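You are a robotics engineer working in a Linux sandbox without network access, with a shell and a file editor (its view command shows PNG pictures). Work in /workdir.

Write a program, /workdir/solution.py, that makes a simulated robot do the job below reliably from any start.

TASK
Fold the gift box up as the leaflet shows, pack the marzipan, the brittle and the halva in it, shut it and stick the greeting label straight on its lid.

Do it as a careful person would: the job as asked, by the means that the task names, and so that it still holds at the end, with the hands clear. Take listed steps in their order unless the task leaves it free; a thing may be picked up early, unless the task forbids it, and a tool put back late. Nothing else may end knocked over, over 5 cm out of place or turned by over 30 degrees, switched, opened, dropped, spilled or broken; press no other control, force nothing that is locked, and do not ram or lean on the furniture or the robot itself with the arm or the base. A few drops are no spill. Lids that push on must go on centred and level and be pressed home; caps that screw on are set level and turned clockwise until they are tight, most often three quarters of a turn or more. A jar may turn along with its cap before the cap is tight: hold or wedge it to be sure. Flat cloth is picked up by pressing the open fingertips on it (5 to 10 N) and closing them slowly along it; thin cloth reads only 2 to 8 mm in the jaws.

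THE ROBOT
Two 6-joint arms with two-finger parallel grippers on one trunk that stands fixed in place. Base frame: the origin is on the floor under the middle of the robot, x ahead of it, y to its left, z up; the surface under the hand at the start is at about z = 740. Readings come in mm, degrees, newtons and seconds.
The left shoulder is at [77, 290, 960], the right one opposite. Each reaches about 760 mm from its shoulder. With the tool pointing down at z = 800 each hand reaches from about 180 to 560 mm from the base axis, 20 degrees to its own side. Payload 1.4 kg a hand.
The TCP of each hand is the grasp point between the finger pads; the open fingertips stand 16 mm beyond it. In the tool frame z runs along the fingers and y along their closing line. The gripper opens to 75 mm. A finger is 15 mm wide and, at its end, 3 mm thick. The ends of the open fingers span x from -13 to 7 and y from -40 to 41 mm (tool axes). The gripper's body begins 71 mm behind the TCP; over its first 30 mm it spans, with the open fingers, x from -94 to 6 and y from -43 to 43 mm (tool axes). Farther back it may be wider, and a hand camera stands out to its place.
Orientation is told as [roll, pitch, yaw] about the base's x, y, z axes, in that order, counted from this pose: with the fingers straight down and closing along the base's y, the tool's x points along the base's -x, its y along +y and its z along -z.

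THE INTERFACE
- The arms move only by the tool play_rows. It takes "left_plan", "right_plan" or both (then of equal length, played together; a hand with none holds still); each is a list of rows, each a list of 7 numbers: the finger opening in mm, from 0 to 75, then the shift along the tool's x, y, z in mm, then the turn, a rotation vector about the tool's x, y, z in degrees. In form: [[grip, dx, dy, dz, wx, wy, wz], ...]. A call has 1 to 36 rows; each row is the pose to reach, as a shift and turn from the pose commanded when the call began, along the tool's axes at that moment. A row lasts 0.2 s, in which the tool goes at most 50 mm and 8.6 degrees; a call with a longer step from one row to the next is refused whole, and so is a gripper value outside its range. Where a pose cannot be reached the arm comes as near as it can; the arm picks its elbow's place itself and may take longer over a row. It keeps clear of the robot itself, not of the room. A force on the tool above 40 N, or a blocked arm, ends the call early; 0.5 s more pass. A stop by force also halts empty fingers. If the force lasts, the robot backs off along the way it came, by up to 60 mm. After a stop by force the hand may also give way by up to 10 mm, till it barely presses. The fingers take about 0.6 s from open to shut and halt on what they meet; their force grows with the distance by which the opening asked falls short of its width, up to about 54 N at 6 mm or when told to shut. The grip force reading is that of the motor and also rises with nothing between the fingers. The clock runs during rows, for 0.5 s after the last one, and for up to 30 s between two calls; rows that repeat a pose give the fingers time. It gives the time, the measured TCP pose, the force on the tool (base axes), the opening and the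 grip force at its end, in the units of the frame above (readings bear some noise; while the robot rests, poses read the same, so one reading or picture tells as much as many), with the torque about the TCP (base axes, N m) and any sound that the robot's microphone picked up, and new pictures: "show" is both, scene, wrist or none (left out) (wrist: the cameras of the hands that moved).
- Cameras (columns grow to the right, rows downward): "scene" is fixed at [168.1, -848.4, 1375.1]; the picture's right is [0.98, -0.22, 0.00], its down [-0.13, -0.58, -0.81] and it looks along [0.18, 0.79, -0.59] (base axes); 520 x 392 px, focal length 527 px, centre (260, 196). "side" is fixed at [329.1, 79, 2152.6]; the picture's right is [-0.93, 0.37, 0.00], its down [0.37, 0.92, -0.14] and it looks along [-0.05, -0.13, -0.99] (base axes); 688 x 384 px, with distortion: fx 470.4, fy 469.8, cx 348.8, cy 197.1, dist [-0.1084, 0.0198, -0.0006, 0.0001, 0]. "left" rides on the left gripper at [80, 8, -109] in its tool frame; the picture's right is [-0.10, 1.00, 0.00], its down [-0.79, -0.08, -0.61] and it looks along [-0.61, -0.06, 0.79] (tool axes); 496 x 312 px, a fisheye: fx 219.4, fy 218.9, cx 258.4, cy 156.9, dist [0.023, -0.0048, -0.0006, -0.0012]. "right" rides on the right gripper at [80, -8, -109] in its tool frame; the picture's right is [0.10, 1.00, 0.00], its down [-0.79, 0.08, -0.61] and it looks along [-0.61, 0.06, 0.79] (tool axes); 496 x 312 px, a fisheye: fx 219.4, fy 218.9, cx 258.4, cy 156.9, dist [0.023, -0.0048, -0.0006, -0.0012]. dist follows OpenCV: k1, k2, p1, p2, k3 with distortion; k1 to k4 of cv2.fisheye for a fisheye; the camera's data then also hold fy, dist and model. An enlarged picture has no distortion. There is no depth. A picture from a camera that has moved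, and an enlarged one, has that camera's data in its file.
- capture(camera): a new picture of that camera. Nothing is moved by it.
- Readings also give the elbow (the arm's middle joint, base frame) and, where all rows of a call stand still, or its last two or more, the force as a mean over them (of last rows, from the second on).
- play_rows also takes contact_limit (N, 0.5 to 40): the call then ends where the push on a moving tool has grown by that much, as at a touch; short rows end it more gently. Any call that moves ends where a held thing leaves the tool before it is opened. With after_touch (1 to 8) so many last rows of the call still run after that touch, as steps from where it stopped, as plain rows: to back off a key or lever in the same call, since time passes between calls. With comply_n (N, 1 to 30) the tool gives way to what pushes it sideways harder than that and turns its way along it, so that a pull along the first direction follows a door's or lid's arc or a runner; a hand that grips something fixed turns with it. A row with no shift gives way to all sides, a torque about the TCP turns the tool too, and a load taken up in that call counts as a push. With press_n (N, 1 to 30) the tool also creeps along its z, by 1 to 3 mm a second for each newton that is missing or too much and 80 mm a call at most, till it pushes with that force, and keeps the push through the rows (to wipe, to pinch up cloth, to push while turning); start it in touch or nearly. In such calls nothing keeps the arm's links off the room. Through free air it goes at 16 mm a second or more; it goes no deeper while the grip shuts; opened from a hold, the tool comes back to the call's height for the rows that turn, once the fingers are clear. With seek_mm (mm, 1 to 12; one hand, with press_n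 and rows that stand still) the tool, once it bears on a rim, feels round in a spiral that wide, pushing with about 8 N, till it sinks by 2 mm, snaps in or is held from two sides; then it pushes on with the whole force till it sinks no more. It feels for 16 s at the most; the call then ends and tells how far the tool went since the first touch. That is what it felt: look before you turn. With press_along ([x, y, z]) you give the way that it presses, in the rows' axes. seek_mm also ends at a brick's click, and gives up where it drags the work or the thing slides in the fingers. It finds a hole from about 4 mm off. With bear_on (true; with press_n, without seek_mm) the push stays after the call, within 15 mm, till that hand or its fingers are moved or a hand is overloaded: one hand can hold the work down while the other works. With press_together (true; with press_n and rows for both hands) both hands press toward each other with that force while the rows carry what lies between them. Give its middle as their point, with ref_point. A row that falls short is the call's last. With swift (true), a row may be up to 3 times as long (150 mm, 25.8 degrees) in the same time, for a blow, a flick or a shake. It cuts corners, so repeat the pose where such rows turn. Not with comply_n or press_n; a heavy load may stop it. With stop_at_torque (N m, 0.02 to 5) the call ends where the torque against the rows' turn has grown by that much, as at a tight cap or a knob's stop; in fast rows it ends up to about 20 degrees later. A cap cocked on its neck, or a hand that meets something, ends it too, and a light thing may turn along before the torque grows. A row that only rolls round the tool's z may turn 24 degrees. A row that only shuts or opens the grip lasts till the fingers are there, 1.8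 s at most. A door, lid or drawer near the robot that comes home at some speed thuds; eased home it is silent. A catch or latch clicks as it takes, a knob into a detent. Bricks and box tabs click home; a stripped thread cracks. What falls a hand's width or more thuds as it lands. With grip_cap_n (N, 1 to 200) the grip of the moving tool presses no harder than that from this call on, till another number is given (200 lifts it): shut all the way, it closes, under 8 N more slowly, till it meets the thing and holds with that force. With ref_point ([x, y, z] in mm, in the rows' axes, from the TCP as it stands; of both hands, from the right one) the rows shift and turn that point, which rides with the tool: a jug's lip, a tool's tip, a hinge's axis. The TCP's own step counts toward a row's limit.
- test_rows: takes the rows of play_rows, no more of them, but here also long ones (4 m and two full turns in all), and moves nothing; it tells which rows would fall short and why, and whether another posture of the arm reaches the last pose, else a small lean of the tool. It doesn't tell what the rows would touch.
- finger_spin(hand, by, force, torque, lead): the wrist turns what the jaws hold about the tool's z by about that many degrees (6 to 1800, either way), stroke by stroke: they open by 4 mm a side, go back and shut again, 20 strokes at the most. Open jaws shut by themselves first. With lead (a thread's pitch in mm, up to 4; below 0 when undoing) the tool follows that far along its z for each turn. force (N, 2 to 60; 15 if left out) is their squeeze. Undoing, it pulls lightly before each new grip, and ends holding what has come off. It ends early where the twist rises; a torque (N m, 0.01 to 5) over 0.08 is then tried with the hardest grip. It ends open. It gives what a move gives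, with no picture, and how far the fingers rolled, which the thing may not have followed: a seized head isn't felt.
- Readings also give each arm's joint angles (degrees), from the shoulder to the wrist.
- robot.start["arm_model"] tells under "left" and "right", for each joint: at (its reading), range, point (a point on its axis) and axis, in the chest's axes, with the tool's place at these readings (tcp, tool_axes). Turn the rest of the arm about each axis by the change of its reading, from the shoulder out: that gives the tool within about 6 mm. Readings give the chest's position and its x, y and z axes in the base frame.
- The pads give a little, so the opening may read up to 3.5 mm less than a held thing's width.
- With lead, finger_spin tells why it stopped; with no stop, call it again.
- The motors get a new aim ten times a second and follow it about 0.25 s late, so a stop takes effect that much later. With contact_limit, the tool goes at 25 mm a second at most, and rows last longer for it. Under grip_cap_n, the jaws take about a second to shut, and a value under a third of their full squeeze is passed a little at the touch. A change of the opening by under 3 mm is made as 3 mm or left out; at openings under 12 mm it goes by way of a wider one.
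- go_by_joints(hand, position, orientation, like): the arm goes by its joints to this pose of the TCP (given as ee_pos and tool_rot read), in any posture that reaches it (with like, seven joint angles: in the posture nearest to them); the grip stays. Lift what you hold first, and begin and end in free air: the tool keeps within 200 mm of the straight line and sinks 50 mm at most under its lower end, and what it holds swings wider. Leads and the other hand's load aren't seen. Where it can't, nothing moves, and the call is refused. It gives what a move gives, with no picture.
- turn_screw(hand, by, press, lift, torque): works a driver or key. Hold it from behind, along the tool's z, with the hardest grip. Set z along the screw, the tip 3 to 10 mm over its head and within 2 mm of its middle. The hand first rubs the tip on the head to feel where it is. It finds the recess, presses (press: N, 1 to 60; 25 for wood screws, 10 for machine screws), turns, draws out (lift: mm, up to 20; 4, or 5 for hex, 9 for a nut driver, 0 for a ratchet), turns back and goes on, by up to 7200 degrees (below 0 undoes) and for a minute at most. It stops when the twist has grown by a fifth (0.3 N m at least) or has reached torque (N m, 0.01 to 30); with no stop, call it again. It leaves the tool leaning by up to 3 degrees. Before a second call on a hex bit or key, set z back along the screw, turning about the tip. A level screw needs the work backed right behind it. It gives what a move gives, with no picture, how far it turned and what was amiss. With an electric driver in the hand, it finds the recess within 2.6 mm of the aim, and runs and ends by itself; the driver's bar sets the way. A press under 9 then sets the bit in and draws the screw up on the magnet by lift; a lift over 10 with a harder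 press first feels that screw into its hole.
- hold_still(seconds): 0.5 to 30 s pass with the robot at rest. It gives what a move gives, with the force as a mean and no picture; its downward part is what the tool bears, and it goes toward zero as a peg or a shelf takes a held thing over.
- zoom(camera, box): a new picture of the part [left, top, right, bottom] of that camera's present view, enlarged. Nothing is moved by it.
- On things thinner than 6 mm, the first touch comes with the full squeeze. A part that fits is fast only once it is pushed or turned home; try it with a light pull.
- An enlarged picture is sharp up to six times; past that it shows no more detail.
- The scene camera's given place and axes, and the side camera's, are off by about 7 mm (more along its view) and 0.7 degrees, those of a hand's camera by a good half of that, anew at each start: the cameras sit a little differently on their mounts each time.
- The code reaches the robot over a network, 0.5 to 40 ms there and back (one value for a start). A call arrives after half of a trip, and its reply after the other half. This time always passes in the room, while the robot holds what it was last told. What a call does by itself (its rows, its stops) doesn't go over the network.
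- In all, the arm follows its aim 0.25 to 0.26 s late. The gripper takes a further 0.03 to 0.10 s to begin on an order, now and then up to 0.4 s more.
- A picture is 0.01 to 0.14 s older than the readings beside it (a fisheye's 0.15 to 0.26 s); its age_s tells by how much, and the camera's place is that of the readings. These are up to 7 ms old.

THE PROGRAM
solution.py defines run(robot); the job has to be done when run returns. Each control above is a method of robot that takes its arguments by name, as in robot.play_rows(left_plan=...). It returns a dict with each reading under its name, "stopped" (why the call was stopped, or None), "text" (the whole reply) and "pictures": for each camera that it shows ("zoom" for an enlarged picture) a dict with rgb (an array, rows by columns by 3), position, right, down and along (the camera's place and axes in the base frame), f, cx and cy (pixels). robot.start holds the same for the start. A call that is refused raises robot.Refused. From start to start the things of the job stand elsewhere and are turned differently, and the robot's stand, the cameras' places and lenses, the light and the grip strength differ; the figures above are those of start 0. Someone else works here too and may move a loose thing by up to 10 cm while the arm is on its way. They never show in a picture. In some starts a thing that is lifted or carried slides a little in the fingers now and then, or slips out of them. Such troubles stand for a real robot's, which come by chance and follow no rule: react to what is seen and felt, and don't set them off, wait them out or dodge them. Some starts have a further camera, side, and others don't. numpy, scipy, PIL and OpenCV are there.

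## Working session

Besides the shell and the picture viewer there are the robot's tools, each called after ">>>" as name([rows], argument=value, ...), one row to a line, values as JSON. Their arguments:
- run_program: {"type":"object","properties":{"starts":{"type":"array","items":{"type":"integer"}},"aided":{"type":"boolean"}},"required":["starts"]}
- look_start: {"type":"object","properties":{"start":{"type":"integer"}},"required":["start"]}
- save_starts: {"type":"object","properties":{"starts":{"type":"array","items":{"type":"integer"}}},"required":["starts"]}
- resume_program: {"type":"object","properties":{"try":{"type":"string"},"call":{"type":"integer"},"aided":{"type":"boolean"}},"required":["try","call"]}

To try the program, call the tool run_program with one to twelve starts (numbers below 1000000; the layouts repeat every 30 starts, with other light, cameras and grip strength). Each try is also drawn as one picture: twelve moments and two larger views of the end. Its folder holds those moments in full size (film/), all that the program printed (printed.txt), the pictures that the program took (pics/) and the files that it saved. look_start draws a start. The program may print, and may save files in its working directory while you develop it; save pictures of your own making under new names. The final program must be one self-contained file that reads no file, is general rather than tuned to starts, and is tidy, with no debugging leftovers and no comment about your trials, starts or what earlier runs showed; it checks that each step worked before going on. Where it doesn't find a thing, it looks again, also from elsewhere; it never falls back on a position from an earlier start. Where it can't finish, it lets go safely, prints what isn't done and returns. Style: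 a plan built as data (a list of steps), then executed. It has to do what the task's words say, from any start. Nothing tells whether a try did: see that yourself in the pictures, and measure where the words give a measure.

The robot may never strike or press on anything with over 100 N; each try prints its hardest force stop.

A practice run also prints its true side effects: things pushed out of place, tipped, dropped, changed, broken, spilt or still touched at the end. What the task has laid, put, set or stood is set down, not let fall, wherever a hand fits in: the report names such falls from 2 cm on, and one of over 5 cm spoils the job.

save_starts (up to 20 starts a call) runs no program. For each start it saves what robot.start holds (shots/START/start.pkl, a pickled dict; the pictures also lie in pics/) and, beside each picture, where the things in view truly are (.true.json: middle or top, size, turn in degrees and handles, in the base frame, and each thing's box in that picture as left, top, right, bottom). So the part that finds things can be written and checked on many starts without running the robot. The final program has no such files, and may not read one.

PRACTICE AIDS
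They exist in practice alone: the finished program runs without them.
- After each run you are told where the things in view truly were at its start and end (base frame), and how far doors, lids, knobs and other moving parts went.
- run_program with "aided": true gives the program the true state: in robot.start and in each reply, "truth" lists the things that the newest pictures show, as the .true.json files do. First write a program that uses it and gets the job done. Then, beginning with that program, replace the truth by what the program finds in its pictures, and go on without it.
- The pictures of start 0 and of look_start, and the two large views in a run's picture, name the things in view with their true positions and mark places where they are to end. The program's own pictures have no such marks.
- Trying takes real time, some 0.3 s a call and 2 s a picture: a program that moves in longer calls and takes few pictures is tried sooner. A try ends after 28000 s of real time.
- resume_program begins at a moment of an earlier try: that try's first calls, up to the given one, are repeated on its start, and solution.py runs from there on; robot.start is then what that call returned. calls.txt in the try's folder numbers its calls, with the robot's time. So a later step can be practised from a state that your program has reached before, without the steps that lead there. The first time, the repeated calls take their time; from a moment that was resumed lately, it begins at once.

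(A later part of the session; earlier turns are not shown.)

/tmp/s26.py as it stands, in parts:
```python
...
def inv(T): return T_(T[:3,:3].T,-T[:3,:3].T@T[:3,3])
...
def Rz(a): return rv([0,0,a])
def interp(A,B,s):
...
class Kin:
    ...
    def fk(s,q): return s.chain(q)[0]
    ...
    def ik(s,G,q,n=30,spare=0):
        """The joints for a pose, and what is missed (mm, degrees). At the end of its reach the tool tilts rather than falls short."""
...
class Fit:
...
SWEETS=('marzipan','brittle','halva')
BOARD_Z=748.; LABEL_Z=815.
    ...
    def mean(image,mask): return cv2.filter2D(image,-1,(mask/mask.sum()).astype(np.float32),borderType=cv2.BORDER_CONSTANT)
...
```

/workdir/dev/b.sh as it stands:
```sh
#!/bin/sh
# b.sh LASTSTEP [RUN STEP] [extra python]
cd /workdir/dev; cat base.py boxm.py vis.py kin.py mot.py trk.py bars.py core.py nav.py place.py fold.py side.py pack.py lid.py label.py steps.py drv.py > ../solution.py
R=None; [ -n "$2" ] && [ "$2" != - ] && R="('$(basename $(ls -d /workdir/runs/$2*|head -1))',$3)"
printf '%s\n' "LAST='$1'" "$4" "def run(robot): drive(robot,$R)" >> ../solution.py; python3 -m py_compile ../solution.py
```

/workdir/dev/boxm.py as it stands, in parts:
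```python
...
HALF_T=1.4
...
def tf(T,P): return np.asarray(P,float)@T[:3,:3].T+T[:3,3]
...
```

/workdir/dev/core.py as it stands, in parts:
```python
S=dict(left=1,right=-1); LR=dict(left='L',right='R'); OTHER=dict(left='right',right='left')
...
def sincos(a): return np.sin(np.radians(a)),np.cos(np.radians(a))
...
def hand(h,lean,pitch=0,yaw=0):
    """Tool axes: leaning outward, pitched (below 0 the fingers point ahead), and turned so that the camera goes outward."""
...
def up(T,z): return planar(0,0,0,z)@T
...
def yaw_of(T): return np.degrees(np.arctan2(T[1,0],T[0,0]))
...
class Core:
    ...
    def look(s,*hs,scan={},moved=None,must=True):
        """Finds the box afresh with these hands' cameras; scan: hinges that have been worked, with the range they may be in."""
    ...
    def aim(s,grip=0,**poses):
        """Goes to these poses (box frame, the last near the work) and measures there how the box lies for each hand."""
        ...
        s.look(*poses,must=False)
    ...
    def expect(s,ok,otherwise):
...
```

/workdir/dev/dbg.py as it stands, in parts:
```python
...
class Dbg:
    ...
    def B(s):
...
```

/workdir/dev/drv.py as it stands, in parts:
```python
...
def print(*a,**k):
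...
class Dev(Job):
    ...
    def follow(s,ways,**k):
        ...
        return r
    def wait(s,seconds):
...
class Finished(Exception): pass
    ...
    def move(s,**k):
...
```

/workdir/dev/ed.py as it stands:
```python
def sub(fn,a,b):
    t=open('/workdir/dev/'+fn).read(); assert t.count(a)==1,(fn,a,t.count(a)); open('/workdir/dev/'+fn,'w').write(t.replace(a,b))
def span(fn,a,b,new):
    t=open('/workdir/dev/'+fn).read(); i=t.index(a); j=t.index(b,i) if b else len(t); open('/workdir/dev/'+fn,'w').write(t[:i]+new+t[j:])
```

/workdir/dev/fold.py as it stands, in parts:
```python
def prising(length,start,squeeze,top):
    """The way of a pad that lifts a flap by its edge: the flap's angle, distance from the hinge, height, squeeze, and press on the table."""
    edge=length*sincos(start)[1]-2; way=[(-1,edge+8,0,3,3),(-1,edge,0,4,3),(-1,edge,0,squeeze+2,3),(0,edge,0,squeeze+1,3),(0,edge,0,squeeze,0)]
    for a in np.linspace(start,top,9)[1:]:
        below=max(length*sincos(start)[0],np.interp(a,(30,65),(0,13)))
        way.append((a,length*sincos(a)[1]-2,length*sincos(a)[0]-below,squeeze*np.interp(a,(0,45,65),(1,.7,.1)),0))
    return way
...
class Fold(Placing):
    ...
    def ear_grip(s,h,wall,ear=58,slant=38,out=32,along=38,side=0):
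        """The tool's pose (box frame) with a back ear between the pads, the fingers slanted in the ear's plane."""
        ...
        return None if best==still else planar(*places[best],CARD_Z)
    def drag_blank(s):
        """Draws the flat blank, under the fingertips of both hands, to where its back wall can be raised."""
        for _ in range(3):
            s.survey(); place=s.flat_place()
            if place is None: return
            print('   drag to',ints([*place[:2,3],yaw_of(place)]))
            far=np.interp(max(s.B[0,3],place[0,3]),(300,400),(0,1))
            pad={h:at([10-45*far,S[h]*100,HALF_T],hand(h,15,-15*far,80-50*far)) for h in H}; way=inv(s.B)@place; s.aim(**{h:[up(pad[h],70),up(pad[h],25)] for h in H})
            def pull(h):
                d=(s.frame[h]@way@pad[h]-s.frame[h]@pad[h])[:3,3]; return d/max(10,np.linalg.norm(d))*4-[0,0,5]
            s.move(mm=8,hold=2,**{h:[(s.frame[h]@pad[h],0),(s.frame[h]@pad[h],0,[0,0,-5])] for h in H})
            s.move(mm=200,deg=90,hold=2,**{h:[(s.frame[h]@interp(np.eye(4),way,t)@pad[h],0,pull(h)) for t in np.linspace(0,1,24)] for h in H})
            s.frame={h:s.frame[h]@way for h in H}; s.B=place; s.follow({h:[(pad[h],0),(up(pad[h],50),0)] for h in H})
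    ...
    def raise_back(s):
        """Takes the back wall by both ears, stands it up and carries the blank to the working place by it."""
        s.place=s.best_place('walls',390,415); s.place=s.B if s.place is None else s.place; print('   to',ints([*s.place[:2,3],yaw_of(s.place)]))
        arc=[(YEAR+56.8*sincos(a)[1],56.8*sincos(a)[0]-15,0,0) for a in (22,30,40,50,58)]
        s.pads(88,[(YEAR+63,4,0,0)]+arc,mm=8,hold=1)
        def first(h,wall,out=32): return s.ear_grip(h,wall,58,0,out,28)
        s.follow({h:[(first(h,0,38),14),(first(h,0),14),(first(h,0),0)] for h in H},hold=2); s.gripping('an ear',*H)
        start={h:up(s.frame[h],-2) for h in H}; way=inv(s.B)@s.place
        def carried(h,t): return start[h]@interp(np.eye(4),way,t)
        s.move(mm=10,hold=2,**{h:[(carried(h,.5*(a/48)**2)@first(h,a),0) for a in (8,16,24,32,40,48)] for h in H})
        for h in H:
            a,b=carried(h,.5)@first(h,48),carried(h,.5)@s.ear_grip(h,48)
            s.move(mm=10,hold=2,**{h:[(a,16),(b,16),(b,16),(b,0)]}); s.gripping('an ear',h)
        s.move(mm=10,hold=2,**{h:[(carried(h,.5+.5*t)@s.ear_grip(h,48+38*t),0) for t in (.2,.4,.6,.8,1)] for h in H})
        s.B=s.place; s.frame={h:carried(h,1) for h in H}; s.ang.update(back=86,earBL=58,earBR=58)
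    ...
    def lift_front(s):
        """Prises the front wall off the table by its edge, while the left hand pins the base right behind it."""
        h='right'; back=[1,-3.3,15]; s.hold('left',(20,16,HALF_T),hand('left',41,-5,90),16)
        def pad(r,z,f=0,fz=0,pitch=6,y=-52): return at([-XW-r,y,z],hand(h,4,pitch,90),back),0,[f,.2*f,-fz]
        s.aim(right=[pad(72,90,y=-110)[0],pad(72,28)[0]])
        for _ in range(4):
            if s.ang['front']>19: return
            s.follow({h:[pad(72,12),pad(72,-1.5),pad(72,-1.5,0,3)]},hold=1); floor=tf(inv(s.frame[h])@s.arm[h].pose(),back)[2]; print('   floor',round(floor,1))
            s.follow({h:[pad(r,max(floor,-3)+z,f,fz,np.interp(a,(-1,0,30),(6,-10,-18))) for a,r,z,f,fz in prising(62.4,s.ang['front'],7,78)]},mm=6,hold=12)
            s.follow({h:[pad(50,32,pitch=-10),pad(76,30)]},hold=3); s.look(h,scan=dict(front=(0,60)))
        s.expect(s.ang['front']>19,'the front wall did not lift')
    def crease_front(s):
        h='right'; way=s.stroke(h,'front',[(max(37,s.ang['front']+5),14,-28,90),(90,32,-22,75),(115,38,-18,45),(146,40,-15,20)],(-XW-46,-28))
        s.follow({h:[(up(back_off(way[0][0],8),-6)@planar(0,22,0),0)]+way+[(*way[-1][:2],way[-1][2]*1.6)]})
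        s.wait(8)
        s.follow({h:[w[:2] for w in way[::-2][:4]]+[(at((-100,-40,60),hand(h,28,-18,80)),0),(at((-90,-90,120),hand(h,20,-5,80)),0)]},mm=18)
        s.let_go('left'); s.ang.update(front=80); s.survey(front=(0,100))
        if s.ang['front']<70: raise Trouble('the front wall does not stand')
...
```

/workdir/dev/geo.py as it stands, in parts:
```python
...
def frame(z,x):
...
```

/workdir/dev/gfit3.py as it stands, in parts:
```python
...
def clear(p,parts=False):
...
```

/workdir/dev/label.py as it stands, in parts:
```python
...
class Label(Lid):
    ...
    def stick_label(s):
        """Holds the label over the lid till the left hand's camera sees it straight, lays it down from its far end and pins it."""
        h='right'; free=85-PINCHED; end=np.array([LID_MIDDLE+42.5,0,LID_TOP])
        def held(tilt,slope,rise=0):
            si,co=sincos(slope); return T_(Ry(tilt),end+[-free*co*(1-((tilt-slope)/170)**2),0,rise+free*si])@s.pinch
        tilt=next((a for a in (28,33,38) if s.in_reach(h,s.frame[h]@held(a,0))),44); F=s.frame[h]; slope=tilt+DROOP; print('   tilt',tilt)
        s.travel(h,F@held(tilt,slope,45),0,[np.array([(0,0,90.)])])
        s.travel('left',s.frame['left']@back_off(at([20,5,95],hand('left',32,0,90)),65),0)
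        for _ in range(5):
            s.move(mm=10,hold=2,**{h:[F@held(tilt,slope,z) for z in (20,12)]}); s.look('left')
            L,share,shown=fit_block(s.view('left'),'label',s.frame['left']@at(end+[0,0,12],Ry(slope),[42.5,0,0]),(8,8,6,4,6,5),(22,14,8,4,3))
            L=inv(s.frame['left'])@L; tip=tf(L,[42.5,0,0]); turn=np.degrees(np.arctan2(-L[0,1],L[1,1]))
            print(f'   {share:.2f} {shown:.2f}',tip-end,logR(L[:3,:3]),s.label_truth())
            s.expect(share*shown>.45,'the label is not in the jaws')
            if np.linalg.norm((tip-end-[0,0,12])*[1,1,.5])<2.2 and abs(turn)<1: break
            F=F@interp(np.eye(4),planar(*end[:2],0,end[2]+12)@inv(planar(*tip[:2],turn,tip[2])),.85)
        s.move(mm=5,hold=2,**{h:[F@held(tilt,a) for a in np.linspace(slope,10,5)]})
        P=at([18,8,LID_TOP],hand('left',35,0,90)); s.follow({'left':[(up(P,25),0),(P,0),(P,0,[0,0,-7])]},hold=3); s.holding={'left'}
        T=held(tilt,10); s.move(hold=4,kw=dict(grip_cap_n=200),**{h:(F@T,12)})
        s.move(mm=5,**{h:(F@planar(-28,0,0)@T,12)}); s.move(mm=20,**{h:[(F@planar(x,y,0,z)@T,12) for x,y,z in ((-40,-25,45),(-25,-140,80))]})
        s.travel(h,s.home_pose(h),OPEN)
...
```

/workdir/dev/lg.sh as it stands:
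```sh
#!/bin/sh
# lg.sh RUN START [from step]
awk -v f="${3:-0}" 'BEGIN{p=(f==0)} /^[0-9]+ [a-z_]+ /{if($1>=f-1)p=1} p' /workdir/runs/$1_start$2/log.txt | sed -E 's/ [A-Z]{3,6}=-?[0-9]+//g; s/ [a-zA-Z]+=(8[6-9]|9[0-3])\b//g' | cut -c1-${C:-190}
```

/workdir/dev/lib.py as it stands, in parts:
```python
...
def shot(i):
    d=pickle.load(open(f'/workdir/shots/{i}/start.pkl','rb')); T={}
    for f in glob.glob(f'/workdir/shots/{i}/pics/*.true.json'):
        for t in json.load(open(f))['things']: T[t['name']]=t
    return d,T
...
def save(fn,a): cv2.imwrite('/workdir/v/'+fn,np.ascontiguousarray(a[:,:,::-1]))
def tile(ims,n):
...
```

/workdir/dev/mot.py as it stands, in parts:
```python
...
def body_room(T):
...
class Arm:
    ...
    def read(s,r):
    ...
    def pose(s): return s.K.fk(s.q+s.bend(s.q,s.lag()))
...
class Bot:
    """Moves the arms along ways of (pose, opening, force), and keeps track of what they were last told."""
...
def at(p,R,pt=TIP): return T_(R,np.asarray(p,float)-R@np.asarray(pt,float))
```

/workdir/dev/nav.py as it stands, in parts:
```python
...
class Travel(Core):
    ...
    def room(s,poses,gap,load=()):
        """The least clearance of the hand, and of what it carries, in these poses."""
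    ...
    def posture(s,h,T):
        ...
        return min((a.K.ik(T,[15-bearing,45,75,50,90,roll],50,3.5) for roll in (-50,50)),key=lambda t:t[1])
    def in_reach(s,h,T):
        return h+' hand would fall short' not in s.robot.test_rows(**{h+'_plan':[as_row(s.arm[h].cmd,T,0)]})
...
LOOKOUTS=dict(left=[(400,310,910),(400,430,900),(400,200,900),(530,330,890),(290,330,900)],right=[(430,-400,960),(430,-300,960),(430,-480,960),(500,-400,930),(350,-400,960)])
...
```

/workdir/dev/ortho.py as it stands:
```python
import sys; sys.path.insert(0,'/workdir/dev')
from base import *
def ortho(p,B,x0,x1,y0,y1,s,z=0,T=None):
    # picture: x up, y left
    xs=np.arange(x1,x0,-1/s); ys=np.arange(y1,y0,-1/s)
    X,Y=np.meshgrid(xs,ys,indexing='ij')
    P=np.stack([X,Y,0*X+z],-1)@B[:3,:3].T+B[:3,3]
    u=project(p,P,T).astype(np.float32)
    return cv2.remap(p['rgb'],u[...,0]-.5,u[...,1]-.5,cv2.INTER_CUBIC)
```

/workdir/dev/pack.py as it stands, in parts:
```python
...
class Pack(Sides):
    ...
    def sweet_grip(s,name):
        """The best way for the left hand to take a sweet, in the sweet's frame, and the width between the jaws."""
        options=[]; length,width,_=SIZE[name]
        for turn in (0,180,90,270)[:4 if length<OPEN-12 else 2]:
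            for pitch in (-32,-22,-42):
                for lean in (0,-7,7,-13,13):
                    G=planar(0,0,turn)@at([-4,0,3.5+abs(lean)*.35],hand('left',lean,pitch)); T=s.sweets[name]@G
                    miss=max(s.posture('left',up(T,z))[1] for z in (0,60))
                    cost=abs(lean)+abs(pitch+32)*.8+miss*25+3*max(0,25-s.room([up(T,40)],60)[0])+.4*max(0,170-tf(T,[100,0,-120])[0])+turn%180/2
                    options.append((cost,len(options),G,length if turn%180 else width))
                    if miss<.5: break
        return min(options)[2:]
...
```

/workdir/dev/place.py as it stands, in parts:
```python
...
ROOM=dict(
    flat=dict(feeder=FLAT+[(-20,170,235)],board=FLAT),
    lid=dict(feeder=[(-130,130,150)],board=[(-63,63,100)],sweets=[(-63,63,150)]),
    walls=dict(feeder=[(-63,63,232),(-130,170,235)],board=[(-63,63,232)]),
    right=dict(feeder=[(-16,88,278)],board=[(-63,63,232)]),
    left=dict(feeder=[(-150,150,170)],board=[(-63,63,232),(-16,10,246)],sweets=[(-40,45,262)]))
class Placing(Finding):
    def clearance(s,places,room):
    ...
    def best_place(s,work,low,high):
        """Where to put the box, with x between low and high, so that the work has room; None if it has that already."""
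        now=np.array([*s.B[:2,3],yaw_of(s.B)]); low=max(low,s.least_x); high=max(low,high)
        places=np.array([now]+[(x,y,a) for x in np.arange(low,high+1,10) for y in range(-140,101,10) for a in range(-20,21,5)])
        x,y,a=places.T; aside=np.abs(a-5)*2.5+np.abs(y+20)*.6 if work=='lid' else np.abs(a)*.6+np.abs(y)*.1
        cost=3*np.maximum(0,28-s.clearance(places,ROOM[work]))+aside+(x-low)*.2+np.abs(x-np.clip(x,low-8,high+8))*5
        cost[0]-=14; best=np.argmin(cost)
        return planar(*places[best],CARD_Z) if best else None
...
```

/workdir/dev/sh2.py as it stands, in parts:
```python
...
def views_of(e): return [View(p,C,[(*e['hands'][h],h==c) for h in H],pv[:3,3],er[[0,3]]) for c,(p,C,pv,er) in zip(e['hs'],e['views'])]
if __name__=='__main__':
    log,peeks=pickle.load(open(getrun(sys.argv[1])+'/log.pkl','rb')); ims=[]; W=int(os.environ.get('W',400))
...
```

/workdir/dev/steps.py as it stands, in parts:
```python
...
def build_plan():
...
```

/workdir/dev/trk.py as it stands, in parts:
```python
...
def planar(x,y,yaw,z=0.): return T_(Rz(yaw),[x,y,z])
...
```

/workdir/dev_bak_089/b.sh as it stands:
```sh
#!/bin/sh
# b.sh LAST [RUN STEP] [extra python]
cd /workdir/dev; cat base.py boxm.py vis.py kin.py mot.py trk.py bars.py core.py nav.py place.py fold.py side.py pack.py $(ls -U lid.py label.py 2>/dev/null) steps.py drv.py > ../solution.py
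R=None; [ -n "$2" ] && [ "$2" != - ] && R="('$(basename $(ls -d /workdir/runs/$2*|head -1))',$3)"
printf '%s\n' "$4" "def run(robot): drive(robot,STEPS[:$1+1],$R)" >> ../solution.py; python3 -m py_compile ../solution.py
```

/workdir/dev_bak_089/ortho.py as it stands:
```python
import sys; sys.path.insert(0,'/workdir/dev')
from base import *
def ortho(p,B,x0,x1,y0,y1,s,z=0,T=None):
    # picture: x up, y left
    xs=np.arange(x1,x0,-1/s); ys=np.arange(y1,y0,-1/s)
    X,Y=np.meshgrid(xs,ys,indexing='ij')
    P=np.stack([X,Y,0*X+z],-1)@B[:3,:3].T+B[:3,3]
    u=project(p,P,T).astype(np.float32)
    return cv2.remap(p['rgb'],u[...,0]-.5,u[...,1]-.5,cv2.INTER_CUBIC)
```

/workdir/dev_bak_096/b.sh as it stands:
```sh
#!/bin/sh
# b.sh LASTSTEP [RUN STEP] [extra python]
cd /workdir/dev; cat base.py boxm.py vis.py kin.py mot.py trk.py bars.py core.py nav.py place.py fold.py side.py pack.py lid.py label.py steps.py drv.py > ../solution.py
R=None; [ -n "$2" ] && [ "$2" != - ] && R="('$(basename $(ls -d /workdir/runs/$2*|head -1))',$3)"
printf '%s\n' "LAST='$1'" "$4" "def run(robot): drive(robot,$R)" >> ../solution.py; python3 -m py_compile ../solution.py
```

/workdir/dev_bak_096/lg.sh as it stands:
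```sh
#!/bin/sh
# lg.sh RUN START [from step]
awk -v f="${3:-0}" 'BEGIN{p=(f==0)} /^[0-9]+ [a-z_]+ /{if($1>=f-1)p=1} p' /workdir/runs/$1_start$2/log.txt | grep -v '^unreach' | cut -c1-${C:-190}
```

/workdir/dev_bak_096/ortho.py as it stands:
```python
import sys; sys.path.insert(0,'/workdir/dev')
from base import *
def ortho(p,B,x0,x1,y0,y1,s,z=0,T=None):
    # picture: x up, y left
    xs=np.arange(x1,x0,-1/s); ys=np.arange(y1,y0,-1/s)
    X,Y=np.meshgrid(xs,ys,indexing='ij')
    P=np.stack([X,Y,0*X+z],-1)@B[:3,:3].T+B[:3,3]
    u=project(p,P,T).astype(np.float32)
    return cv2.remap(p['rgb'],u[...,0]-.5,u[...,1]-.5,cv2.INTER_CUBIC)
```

```bash
cd /workdir; python3 - <<'E'
exec(open('/workdir/dev/ed.py').read())
sub('fold.py',"way=[(-1,edge+8,0,3,3),(-1,edge,0,4,3),(-1,edge,0,squeeze+2,3),(0,edge,0,squeeze+1,3),(0,edge,0,squeeze,0)]","way=[(0,edge,0,0,4),(0,edge,0,squeeze,4),(0,edge,0,squeeze,4),(0,edge,0,squeeze,0)]")
span('fold.py','        for _ in range(4):\n            if s.ang[\'front\']>19','    def crease_front(s):','''        for _ in range(5):
            start=s.ang['front']; edge,high=62.4*sincos(start)[1]-1,62.4*sincos(start)[0]
            if start>19: return
            s.follow({h:[pad(72,12),pad(72,-1.5),pad(72,-1.5,0,3)]},hold=1); floor=max(-3,tf(inv(s.frame[h])@s.arm[h].pose(),back)[2]); print('   floor',round(floor,1))
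            way=[pad(70,floor,3,3),pad(edge,floor,4,3),pad(edge,floor,6,3),pad(edge,floor,7,2,-10),pad(edge,floor,6,0,-10)]
            way+=[pad(62.4*sincos(a)[1]-1,floor+62.4*sincos(a)[0]-high,6-a/30,0,-10-min(8,a/4)) for a in np.linspace(start,72 if start>6 else 38,9)]
            s.follow({h:way},mm=6); s.wait(2); s.follow({h:[pad(62,26,pitch=-14),pad(76,28)]},hold=3); s.look(h,scan=dict(front=(0,60)))
        s.expect(s.ang['front']>19,'the front wall did not lift')
''')
E
dev/b.sh crease_front 102_start3 6 "MAXT=0; PEEK=2; WATCH=('front',)"
```

```text
(no output)
```

>>> resume_program(try="102_start3", call=75, aided=true)

```text
start 3: the program ran to its end; ended at 201 s after 33 calls; force stops 0; side effects: none; picture: runs/109_start3/film.png
truly, at the start (base frame, mm): gift box middle [235.0, -115.0, 741.0], turned -93.0 degrees; marzipan middle [410.0, 258.0, 757.0], turned 89.0 degrees; gift box inside top [239.0, -115.0, 743.0], turned -93.0 degrees; brittle middle [328.0, 255.0, 756.0], turned 93.0 degrees; halva middle [246.0, 251.0, 757.0], turned 97.0 degrees; greeting label middle [377.0, -392.0, 815.0], turned -105.0 degrees; gift box back wall middle [328.0, -120.0, 741.0], turned to -0.0 degrees (shut 90.0, open 0.0); gift box left inner wall middle [246.0, 84.0, 741.0], turned to 0.0 degrees (shut 90.0, open 0.0); gift box left wall top middle [244.0, 50.0, 741.0], turned to 0.0 degrees (shut 90.0, open 0.0); gift box right back ear middle [320.0, -242.0, 741.0], turned to 0.0 degrees (shut 90.0, open 0.0); gift box left back ear middle [333.0, 2.0, 741.0], turned to 0.0 degrees (shut 90.0, open 0.0); gift box lid middle [419.0, -125.0, 741.0], turned to -0.0 degrees (shut 90.0, open 0.0); gift box left outer wall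 middle [242.0, 15.0, 741.0], turned to 0.0 degrees (shut 90.0, open 0.0); gift box right outer wall middle [228.0, -245.0, 741.0], turned to 0.0 degrees (shut 90.0, open 0.0); gift box right lid wing middle [414.0, -235.0, 741.0], turned to 0.0 degrees (shut 90.0, open 0.0); sweets board middle [328.0, 255.0, 744.0], turned 93.0 degrees
truly, at the end (base frame, mm): gift box middle [384.0, -70.0, 741.0], turned -87.0 degrees; marzipan middle [410.0, 258.0, 757.0], turned 89.0 degrees; gift box inside top [388.0, -70.0, 743.0], turned -87.0 degrees; brittle middle [328.0, 255.0, 756.0], turned 93.0 degrees; halva middle [246.0, 251.0, 757.0], turned 97.0 degrees; greeting label middle [377.0, -392.0, 815.0], turned -105.0 degrees; gift box left lid wing middle [469.0, 45.0, 862.0], turned to -0.7 degrees (shut 90.0, open 0.0); gift box right lid wing middle [480.0, -176.0, 862.0], turned to 0.3 degrees (shut 90.0, open 0.0); gift box left front ear middle [312.0, 49.0, 771.0], turned to -1.0 degrees (shut 90.0, open 0.0); gift box right front ear middle [324.0, -195.0, 771.0], turned to -1.0 degrees (shut 90.0, open 0.0); gift box left back ear middle [441.0, 55.0, 772.0], turned to 11.8 degrees (shut 90.0, open 0.0); gift box left wall top middle [376.0, 95.0, 742.0], turned to 0.9 degrees (shut 90.0, open 0.0); gift box left inner wall middle [374.0, 129.0, 742.0], turned to 0.5 degrees (shut 90.0, open 0.0); gift box left outer wall middle [378.0, 60.0, 742.0], turned to 0.0 degrees (shut 90.0, open 0.0); gift box right back ear middle [456.0, -189.0, 771.0], turned to 5.1 degrees (shut 90.0, open 0.0); gift box right wall top middle [392.0, -235.0, 742.0], turned to 0.8 degrees (shut 90.0, open 0.0)
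truly, parts that move: gift box back wall turns from 90 (shut) to 0 (open) degrees: -0 at the start, -0 to 78.4 on the way, 76.6 at the end; gift box left inner wall turns from 90 (shut) to 0 (open) degrees: 0 at the start, 0 to 0.5 on the way, 0.5 at the end; gift box left wall top turns from 90 (shut) to 0 (open) degrees: 0 at the start, 0 to 1.1 on the way, 0.9 at the end; gift box right back ear turns from 90 (shut) to 0 (open) degrees: 0 at the start, 0 to 5.1 on the way, 5.1 at the end; gift box left back ear turns from 90 (shut) to 0 (open) degrees: 0 at the start, 0 to 11.9 on the way, 11.8 at the end; gift box lid turns from 90 (shut) to 0 (open) degrees: -0 at the start, -0.2 to -0 on the way, -0.1 at the end; gift box left outer wall turns from 90 (shut) to 0 (open) degrees: 0 at the start, 0 to 0.1 on the way, 0 at the end; gift box right outer wall turns from 90 (shut) to 0 (open) degrees: 0 at the start, 0 to 0.3 on the way, 0 at the end
END 8crease_front 108 []
```

```bash
cd /workdir; C=170 dev/lg.sh 109 3 | head -24
```

```text
   floor -0.6
   held 383,-69,3  front=35 e-3,8,-3 e3,6,-1
   floor 1.4
   held 384,-69,3  front=65 e-2,7,-3 e-1,4,1
7 lift_front @ 97 384,-69,3,0  back=77 earBL=12 earBR=5 front=33
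   held 384,-70,3  front=139 e-1,7,-3 e-5,5,2
8 crease_front @ 108 384,-70,3,0 earBL=12 earBR=5
```

```bash
cd /workdir; for s in 2 4 6; do echo == $s; C=200 dev/lg.sh 102 $s 3 | head -14; done; cat dev/lay.py
```

```text
== 2
2 find_things @ 28 274,2,-28,0  
3 drag_blank @ 31 274,2,-28,0  
4 prise_back_ears @ 40 273,2,-28,0  earBL=16 earBR=18
   to 390,-60,5
   HITCH row 3 (row 3: the arm would meet the robot's body; short by 1.0 mm and 3.0 degrees) 407,74,781 305,-141,783
   HITCH row 1 (row 1: the arm would meet the robot's body; short by 2.0 mm and 7.0 degrees) 405,76,782 306,-140,784
   HITCH row 1 (row 1: the arm would meet the robot's body; short by 3.0 mm and 6.0 degrees) 405,77,783 310,-141,785
   HITCH row 1 (row 1: the arm would meet the robot's body; short by 5.0 mm and 8.0 degrees) 404,78,784 313,-141,786
   HITCH row 1 (row 1: the arm would meet the robot's body; short by 6.0 mm and 7.0 degrees) 404,79,784 319,-143,786
   HITCH row 1 (row 1: the arm would meet the robot's body; short by 8.0 mm and 8.0 degrees) 404,80,785 325,-144,787
fold the back wall up: row 1 (row 1: the arm would meet the robot's body; short by 8.0 mm and 8.0 degrees)
   HITCH row 1 (row 1: the arm would meet the robot's body; short by 4.0 mm and 1.0 degrees) 301,-141,784
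6 recover @ 60 267,10,-27,0  earBL=29 earBR=29
7 drag_blank @ 63 267,10,-27,0  earBL=29 earBR=29
== 4
2 find_things @ 36 397,-82,-30,0  
   drag to 291,-140,-5
   HITCH row 6 (row 6: the arm would meet the robot's body; short by 4.0 mm and 1.0 degrees) 414,24,759 309,-150,760
   HITCH row 1 (row 1: the arm would meet the robot's body; short by 21.0 mm and 4.0 degrees) 414,24,759 309,-150,760
   HITCH row 1 (row 1: the arm would meet the robot's body; short by 37.0 mm and 6.0 degrees) 408,22,759 306,-154,760
   HITCH row 1 (row 1: the arm would meet the robot's body; short by 41.0 mm and 6.0 degrees) 401,20,759 303,-158,760
   HITCH row 1 (row 1: the arm would meet the robot's body; short by 45.0 mm and 7.0 degrees) 395,18,759 300,-162,760
   HITCH row 1 (row 1: the arm would meet the robot's body; short by 23.0 mm and 4.0 degrees) 388,15,759 297,-166,760
   HITCH row 1 (row 1: the arm would meet the robot's body; short by 26.0 mm and 4.0 degrees) 382,13,759 294,-170,760
fold the back wall up: row 1 (row 1: the arm would meet the robot's body; short by 26.0 mm and 4.0 degrees)
4 recover @ 60 395,-84,-30,0  
   drag to 290,-142,-5
   HITCH row 6 (row 6: the arm would meet the robot's body; short by 4.0 mm and 1.0 degrees) 412,22,759 308,-152,760
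   HITCH row 1 (row 1: the arm would meet the robot's body; short by 9.0 mm and 3.0 degrees) 412,22,759 308,-152,760
== 6
2 find_things @ 35 304,100,32,0  
   drag to 273,86,28
   HITCH row 1 (row 1: the arm would meet the robot's body; short by 33.0 mm and 3.0 degrees) 199,221,914 359,-28,914
   HITCH row 1 (row 1: the arm would meet the robot's body; short by 33.0 mm and 2.0 degrees) 215,213,886 358,-10,886
   HITCH row 1 (row 1: the arm would meet the robot's body; short by 33.0 mm and 2.0 degrees) 231,206,859 357,8,857
   HITCH row 1 (row 1: the arm would meet the robot's body; short by 44.0 mm and 2.0 degrees) 246,198,831 357,27,829
   HITCH row 1 (row 1: the arm would meet the robot's body; short by 38.0 mm and 2.0 degrees) 246,198,808 356,27,807
   HITCH row 1 (row 1: the arm would meet the robot's body; short by 42.0 mm and 2.0 degrees) 246,198,786 356,27,784
fold the back wall up: row 1 (row 1: the arm would meet the robot's body; short by 42.0 mm and 2.0 degrees)
4 recover @ 54 304,100,32,0  
   drag to 274,86,28
   HITCH row 2 (row 2: the arm would meet the robot's body; short by 5.0 mm and 1.0 degrees) 246,197,773 358,25,771
   HITCH row 1 (row 1: the arm would meet the robot's body; short by 11.0 mm and 1.0 degrees) 245,196,767 357,25,765
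   HITCH row 1 (row 1: the arm would meet the robot's body; short by 16.0 mm and 0.0 degrees) 245,196,761 357,24,758
exec(open('/workdir/dev/lib.py').read())
def rect(c,yaw,a,b): return tf(planar(c[0],c[1],yaw),[(x,y,0) for x in np.linspace(-a/2,a/2,15) for y in np.linspace(-b/2,b/2,15)])
def obst(i):
    d,T=shot(i); L=T['greeting label']; sw=[T[n] for n in ('marzipan','brittle','halva')]
    Fd=rect(tf(planar(*L['centre'][:2],L['yaw']+90),[40,0,0]),L['yaw']+90,120,118); Fd=np.vstack([Fd,rect(L['centre'],L['yaw']+90,85,60)])
    Sw=np.vstack([rect(t['centre'],t['yaw'],*t['size'][:2]) for t in sw])
    c=np.mean([t['centre'] for t in sw],0); ax=np.array(sw[0]['centre'])-sw[2]['centre']; Bd=rect(c,np.degrees(np.arctan2(ax[1],ax[0])),250,130)
    return Fd,Sw,Bd,T
def gap(P,x0,x1,u):
    dx=np.maximum(x0-P[:,0],P[:,0]-x1); dy=np.abs(P[:,1])-u
    return np.where((dx>0)&(dy>0),np.hypot(dx,dy),np.maximum(dx,dy)).min()
```

```bash
cd /workdir; cat > dev/all.py <<'E'
"""dry run of all layouts on an ideal robot: python3 dev/all.py LASTSTEP [layouts]; prints reach and body-guard margins by step"""
import os,sys,collections,glob,json,pickle
os.chdir('/workdir/dev')
exec(''.join(open(f+'.py').read() for f in 'base boxm vis kin mot trk bars core nav place fold side pack lid label steps'.split()))
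_print=print; notes=[]
def print(*a,**k): notes.append(' '.join(map(str,a)).strip())
def ints(v): return ','.join(f'{x:.0f}' for x in v)
def shot(i):
    d=pickle.load(open(f'/workdir/shots/{i}/start.pkl','rb')); T={}
    for f in glob.glob(f'/workdir/shots/{i}/pics/*.true.json'):
        for t in json.load(open(f))['things']: T[t['name']]=t
    return d,T
class Mock:
    class Refused(Exception): pass
    def __getattr__(s,n): return lambda **k: collections.defaultdict(float,stopped=None)
Bot.take=lambda s,r:r; Bot.press=lambda s,*a:s.heard.append('click'); _play=Bot.play; _shun=shun_body; _rows=Arm.rows
def play(s,ways,**k):
    for h,v in ways.items():
        a=s.arm[h]; q=a.q
        for T,g,F in v:
            q,e=a.K.ik(T,q,spare=3.5); m=job.worst.setdefault((job.step,h[0]),[99,0,99]); m[0]=min(m[0],body_room(T)); m[1]=max(m[1],e)
            job.trail.append((job.step,h,job.B,T,g,dict(job.ang),job.frame[h],0,[(b.goal,b.grip) for o,b in s.arm.items() if o!=h][0]))
        a.q=a.qc=q; a.goal=a.cmd=T; a.grip=g; a.gap=max(g,9)
Bot.play=play; Arm.pose=lambda s:s.goal if hasattr(s,'goal') else s.K.fk(s.q)
fit_block=lambda v,n,T,*a:(T,1,1)
class Dry(Job):
    def look(s,*h,scan={},**k):
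        if 'front' in scan and s.step=='lift_front': s.ang['front']+=14
        for n in scan:
            if n[:3] in('ear','win') and s.ang[n]>70: s.ang[n]=85
    def view(s,*a): pass
    def expect(s,*a): pass
    def wait(s,*a): pass
    def spot(s,*a): return 0
    def spot_label(s): return 0
    def in_reach(s,*a): return True
    def lies(s,*a): pass
    def label_truth(s): return ''
    def shut(s,*a): pass
def make(i):
    global job
    d,T=shot(i); r=Mock(); r.start=d; s=job=Dry(r); b=T['gift box']; s.B=planar(*b['centre'][:2],b['yaw']+90,CARD_Z); s.frame={h:s.B for h in H}; s.least_x=s.B[0,3]-65-.9*abs(yaw_of(s.B))
    s.sweets={n:planar(*T[n]['centre'][:2],T[n]['yaw'],BOARD_Z) for n in SWEETS}; L=T['greeting label']; s.label=planar(*L['centre'][:2],L['yaw']+90,LABEL_Z); s.calibrated=True
    places=np.array([t[:2,3] for t in s.sweets.values()]); row=np.linalg.svd(places-places.mean(0))[2][0]; s.board=planar(*places.mean(0),np.degrees(np.arctan2(row[1],row[0])),BOARD_Z)
    s.worst={}; s.trail=[]; s.step='start'; s.move(**{h:at(LOOKOUTS[h][0],hand(h,0,-15,70)) for h in H}); return s
def one(i):
    s=make(i); notes.clear(); out=[]; start=ints([*s.B[:2,3],yaw_of(s.B)])
    try:
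        for stage in build_plan()[2:]:
            for name,*args in stage.steps:
                s.step=name+''.join(str(a)[0] for a in args); getattr(s,name)(*args)
                if name==sys.argv[1]: raise StopIteration
    except StopIteration: pass
    os.makedirs(f'/workdir/runs/dry{i}_',exist_ok=True); pickle.dump(s.trail,open(f'/workdir/runs/dry{i}_/trail.pkl','wb'))
    return f'{i} {start} '+' '.join(n.replace('drag to ','D').replace('to ','>') for n in notes if n[:2] in('dr','to','ti') and n[:4]!='tilt')+' | '+' '.join(f'{st}:{h}'+f'b{m[0]:.0f}'*int(m[0]<float(os.environ.get('BL',8)))+f'e{m[1]:.0f}'*int(m[1]>float(os.environ.get('EL',2))) for (st,h),m in s.worst.items() if m[0]<float(os.environ.get('BL',8)) or m[1]>float(os.environ.get('EL',2)))
if __name__=='__main__':
    import multiprocessing as mp
    for l in mp.Pool(2).imap(one,eval(sys.argv[2]) if len(sys.argv)>2 else range(30)): _print(l)
E
export OMP_NUM_THREADS=1; time python3 dev/all.py end
```

```text
0 288,-128,-7 D288,-98,3 >390,-90,5 >402,-90,20 >372,-110,0 >372,-20,5 | crease_front:rb-3
1 379,-35,-3 >390,0,0 >372,-20,5 | crease_front:rb-1
2 274,2,-28 >390,-60,0 >372,0,20 >372,-20,5 | raise_back:rb-14 crease_front:rb-1 lock_sider:lb-14 lift_sidel:lb-2 roll_sidel:lb-11 lock_sidel:lb-5 stick_label:rb-0e3
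3 235,-115,-3 D225,-95,7 >390,-70,0 >412,-70,20 >372,-90,0 >372,-20,5 | drag_blank:lb-6 raise_back:lb-4 crease_front:rb-1
4 397,-82,-30 D297,-132,-5 >390,-110,15 >372,-140,-15 >372,-140,20 >372,-40,5 | drag_blank:lb-10 drag_blank:rb-38 crease_back:le5 crease_front:rb-4 roll_sider:rb1 lock_sider:rb3 lift_sidel:lb-2 roll_sidel:lb-11 lock_sidel:lb-5
5 242,-21,-2 >410,10,-5 >392,40,-20 >372,-40,0 >372,-20,5 | roll_sider:rb6 pickm:lb-34 packm:lb5 pickb:lb-26 packb:lb-9 stick_label:rb-0e3
6 304,100,32 D284,80,27 >390,50,0 >372,80,0 >372,-20,5 | drag_blank:lb-8 raise_back:lb-3 crease_front:rb-1
7 317,-31,-7 >390,-20,0 >372,10,0 >372,-20,5 | crease_front:rb-1
8 258,-9,4 >390,-100,0 >372,-30,20 >372,-20,5 | crease_front:rb-1 lock_sider:lb-14 lift_sidel:lb-2 roll_sidel:lb-11 lock_sidel:lb-5 stick_label:rb-0e3
9 295,-152,23 D275,-112,28 >410,-50,-20 >372,-110,-20 >412,-90,-20 >372,-20,5 | drag_blank:lb-15 raise_back:lb-7 crease_front:rb-5 crease_earlB:le4 lift_sider:rb-2 roll_sider:rb-11 lock_sider:rb-5 pickh:lb-15 packh:lb-4
10 279,-105,3 >390,-130,10 >402,-80,-20 >372,-20,5 | crease_back:le4 crease_front:rb-4 pickm:lb-39 packm:lb-10 stick_label:rb-0e3
11 276,-7,21 >390,30,0 >382,30,20 >372,0,0 >372,-20,5 | raise_back:lb5 crease_front:rb-1 lock_sider:lb-5
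12 462,-98,-29 D392,-58,1 >392,-58,1 >372,-20,5 tight way left -5 | drag_blank:le4 crease_front:rb1
13 299,-137,28 >390,-130,-10 >372,-110,-20 >372,-70,5 | crease_front:rb-11 lift_sider:rb-2 roll_sider:rb-11 lock_sider:rb-5 pickm:lb6 packm:lb4
14 282,16,6 >390,-80,0 >372,-40,15 >372,-20,5 | crease_front:rb-1 lock_sider:lb-2 roll_sidel:lb1 lock_sidel:lb3 stick_label:rb-0e3
15 315,-141,4 D305,-111,4 >390,-110,5 >372,-110,-20 >372,-140,0 >372,-20,5 | crease_front:rb-3 lift_sider:rb-2 roll_sider:rb-11 lock_sider:rb-5 pickh:lb5
16 360,-109,-8 D360,-89,-3 >390,-80,0 >372,-80,-10 >372,-90,0 >372,-20,5 | crease_front:rb-1
17 317,89,-8 >390,20,10 >372,-20,-15 >372,0,0 >372,-20,5 | crease_front:rb-4 roll_sider:rb1 lock_sider:rb3
18 345,-86,18 >390,-20,0 >372,-20,5 | crease_front:rb-1
19 258,31,4 >390,-20,0 >372,0,20 >372,-20,5 | crease_front:rb-1 lock_sider:lb-14 lift_sidel:lb-2 roll_sidel:lb-11 lock_sidel:lb-5
20 268,-120,2 >390,-140,0 >372,-140,-20 >372,-30,5 | crease_front:rb-1 lift_sider:rb-2 roll_sider:rb-11 lock_sider:rb-5 stick_label:rb-0e3
21 409,16,4 >390,0,0 >372,-20,5 | crease_front:rb-1
22 341,-159,19 >390,-110,0 >372,-20,5 | crease_front:rb-1
23 450,-157,-11 D390,-107,9 >390,-107,9 >375,-20,5 | crease_back:le3 crease_front:rb-4 stick_label:rb3
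24 348,-42,-16 D328,-62,-11 >390,-70,5 >372,-80,-10 >372,-20,5 | crease_front:rb-3 pickh:lb-11 packh:lb-2 stick_label:rb3
25 353,-28,-8 D343,-8,-8 >390,20,0 >372,20,0 >372,-20,5 | crease_front:rb-1 stick_label:rb-5
26 288,24,-26 >390,0,0 >372,20,0 >372,0,0 >372,-20,5 | raise_back:rb3 crease_front:rb-1 pickm:lb2 packm:lb5
27 310,-24,10 >390,-50,5 >372,-10,10 >372,-20,5 | crease_front:rb-3 stick_label:rb3
28 329,10,4 D319,30,9 >390,50,15 >372,0,-20 >372,0,0 >372,-20,5 | crease_front:rb-4 lift_sider:rb-2 roll_sider:rb-11 lock_sider:rb-5 stick_label:rb3
29 428,-21,17 D398,-21,7 >398,-21,7 >372,-20,5 | crease_front:rb4
real	2m20.149s
user	4m31.220s
sys	0m2.469s
```

```bash
cd /workdir; python3 - <<'E'
exec(open('/workdir/dev/lib.py').read())
ims=[]
for i in (2,3,9,4):
    d,T=shot(i); a=d['pictures']['scene']['rgb']; ims.append((255*(a/255.)**.7).astype(np.uint8)); print(i,[ (n,t.get('centre'),t.get('size')) for n,t in T.items() if not n.startswith('gift box ') and n not in SWEETS])
save('a.png',tile(ims,2))
E
```

```text
2 [('gift box', [274.0, 2.0, 741.0], [196.0, 123.0, 3.0]), ('greeting label', [330.0, -393.0, 815.0], [60.0, 85.0, 0.0])]
3 [('gift box', [235.0, -115.0, 741.0], [196.0, 123.0, 3.0]), ('greeting label', [377.0, -392.0, 815.0], [60.0, 85.0, 0.0]), ('sweets board', [328.0, 255.0, 744.0], [130.0, 250.0, 8.0])]
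9 [('gift box', [295.0, -152.0, 741.0], [196.0, 123.0, 3.0]), ('greeting label', [431.0, -374.0, 815.0], [60.0, 85.0, 0.0])]
4 [('gift box', [397.0, -82.0, 741.0], [196.0, 123.0, 3.0]), ('greeting label', [511.0, -388.0, 815.0], [60.0, 85.0, 0.0]), ('sweets board', [425.0, 217.0, 744.0], [130.0, 250.0, 8.0]), ('label feeder', [551.0, -392.0, 777.0], [120.0, 118.0, 75.0])]
```

View /workdir/v/a.png

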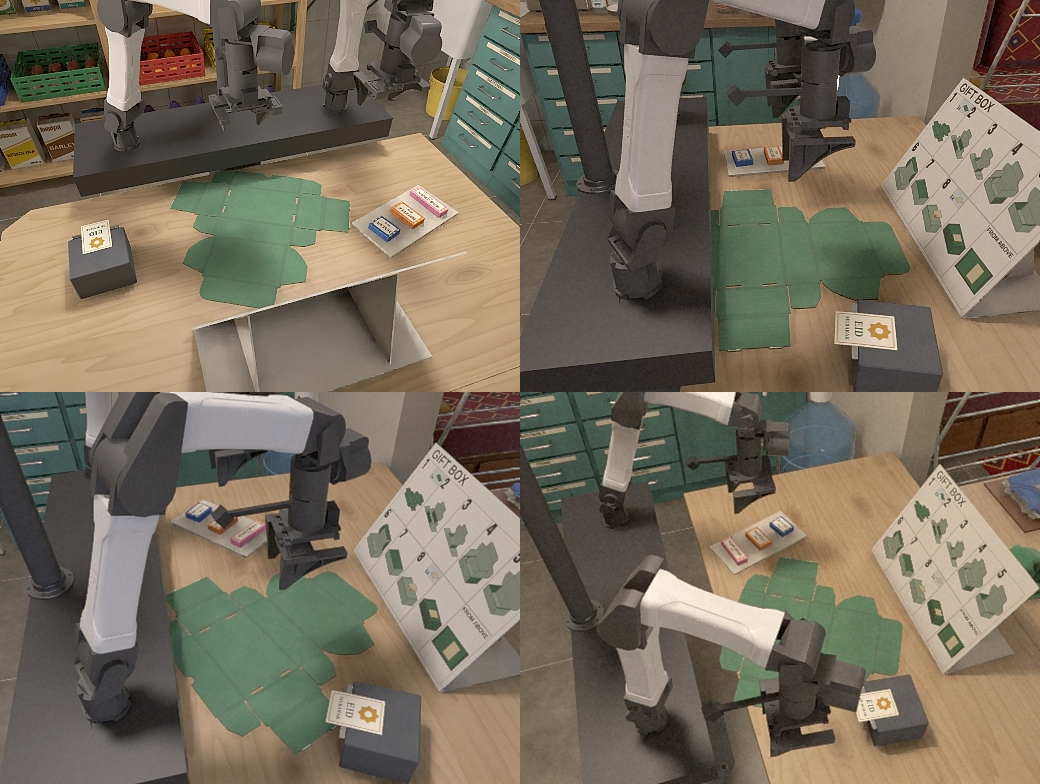

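```bash
cd /workdir; python3 - <<'E'
exec(open('/workdir/dev/ed.py').read())
sub('nav.py',"    def in_reach(s,h,T):",'''    def strain(s,h,*poses):
        """A cost for poses that lie beyond the arm's reach or close to the robot's body."""
        return max(25*s.posture(h,T)[1]+2*max(0,18-body_room(T)) for T in poses)
    def in_reach(s,h,T):''')
span('fold.py',"            far=np.interp(max(s.B[0,3]","            def pull(h):",'''            pad={h:s.drag_grip(h,place) for h in H}; way=inv(s.B)@place; s.aim(**{h:[up(pad[h],70),up(pad[h],25)] for h in H})
''')
sub('fold.py',"    def drag_blank(s):",'''    def drag_grip(s,h,place):
        """The easiest way (box frame) for a hand's fingertips to bear on the blank, both where it lies and at this place."""
        options=[(abs(pitch)+abs(x-10)*.1+abs(yaw-60)*.05,at([x,S[h]*100,HALF_T],Rz(-yaw_of(s.B@interp(np.eye(4),inv(s.B)@place,.5)))@hand(h,12,pitch,yaw)))
                 for x in (-35,10,50) for pitch in (0,-15) for yaw in (0,30,60,90)]
        return min(options,key=lambda o:o[0]+s.strain(h,s.B@o[1],s.B@up(o[1],70),place@o[1]))[1]
    def drag_blank(s):''')
sub('fold.py',"carried(h,.5*(a/48)**2)@first(h,a)","carried(h,.75*(a-8)/40)@first(h,a)")
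sub('fold.py',"a,b=carried(h,.5)@first(h,48),carried(h,.5)@s.ear_grip(h,48)","a,b=carried(h,.75)@first(h,48),carried(h,.75)@s.ear_grip(h,48)")
sub('fold.py',"carried(h,.5+.5*t)","carried(h,.75+.25*t)")
sub('pack.py',"miss=max(s.posture('left',up(T,z))[1] for z in (0,60))","strain=s.strain('left',T,up(T,60))")
sub('pack.py',"+miss*25+3*max(0,25-s.room([up(T,40)],60)[0])+.4*max(0,170-tf(T,[100,0,-120])[0])+","+strain+3*max(0,25-s.room([up(T,40)],60)[0])+")
sub('pack.py',"if miss<.5: break","if strain<1: break")
sub('pack.py',"for pitch in (-32,-22,-42):","for pitch in (-32,-22,-42,-12):")
sub('place.py',"cost=3*np.maximum(0,28-s.clearance(places,ROOM[work]))+aside+(x-low)*.2+np.abs(x-np.clip(x,low-8,high+8))*5","""cost=3*np.maximum(0,28-s.clearance(places,ROOM[work]))+3*np.maximum(0,4-s.clearance((places+now)/2,dict(board=ROOM[work]['board'])))
        cost+=aside+(x-low)*.2+np.abs(x-np.clip(x,low-8,high+8))*5+np.maximum(0,370+np.abs(a)-x)*1.2""")
sub('fold.py',"(90,32,-22,75),(115,38,-18,45),(146,40,-15,20)","(90,32,-20,78),(115,38,-15,50),(146,40,-15,22)")
E
export OMP_NUM_THREADS=1; time python3 dev/all.py end "[2,3,4,5,6,9,10,13,20,24]"
```

```text
2 274,2,-28 >390,-60,0 >392,-30,20 >382,-20,5 | raise_back:rb-1 crease_front:rb-1 lock_sider:lb5 roll_sidel:lb6 stick_label:rb5e2
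3 235,-115,-3 D225,-95,7 >390,-70,0 >412,-70,20 >372,-90,0 >382,-20,5 | crease_front:rb-1
4 397,-82,-30 D297,-132,-5 >390,-110,15 >392,-140,-10 >412,-140,10 >382,-40,5 | crease_back:le5 crease_front:rb-4
5 242,-21,-2 >410,0,0 >392,40,-20 >372,-40,0 >382,-20,5 | roll_sider:rb6 pickm:lb-13 stick_label:rb5e2
6 304,100,32 D284,80,27 >390,50,0 >372,80,0 >382,-20,5 | crease_front:rb-1
9 295,-152,23 D275,-112,28 >410,-90,10 >372,-130,-20 >412,-90,-20 >382,-20,5 | raise_back:lb-0 crease_back:le2 lift_sider:rb-2 roll_sider:rb-11 lock_sider:rb-5
10 279,-105,3 >390,-130,10 >402,-80,-20 >382,-20,5 | crease_back:le4 crease_front:rb-4 stick_label:rb5e2
13 299,-137,28 >410,-140,-5 >392,-90,-20 >382,-70,5 | roll_sider:rb6
20 268,-120,2 >390,-140,0 >382,-140,-20 >382,-140,10 >382,-30,5 | crease_front:rb-1 roll_sider:rb-3 lock_sider:rb5 stick_label:rb5e2
24 348,-42,-16 D328,-62,-11 >390,-70,5 >392,-60,-15 >382,-20,5 | crease_front:rb-3 stick_label:rb3
real	0m45.599s
user	1m28.198s
sys	0m0.712s
```

```bash
cd /workdir; sed -i 's/np.maximum(0,370+np.abs(a)-x)\*1.2/np.maximum(0,364+1.3*np.abs(a)-x)*1.2/' dev/place.py; dev/b.sh crease_ear 102_start5 11 "MAXT=0; TSTEP='12'; TRACE=(3,'back','earBL'); TPEEK=dict(size=90,at=(60,120,40))"; python3 - <<'E'
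exec(open('/workdir/dev/lib.py').read())
d,T=shot(5); print({c:p['position'] for c,p in d['pictures'].items()})
E
```

```text
{'scene': array([ 990.1, -281.1, 1413.7]), 'right': array([ 187.7,  -50.1, 1064.1]), 'left': array([ 228.7,  357.7, 1116.6]), 'side': array([ -17.8,  239.1, 1788.6])}
```

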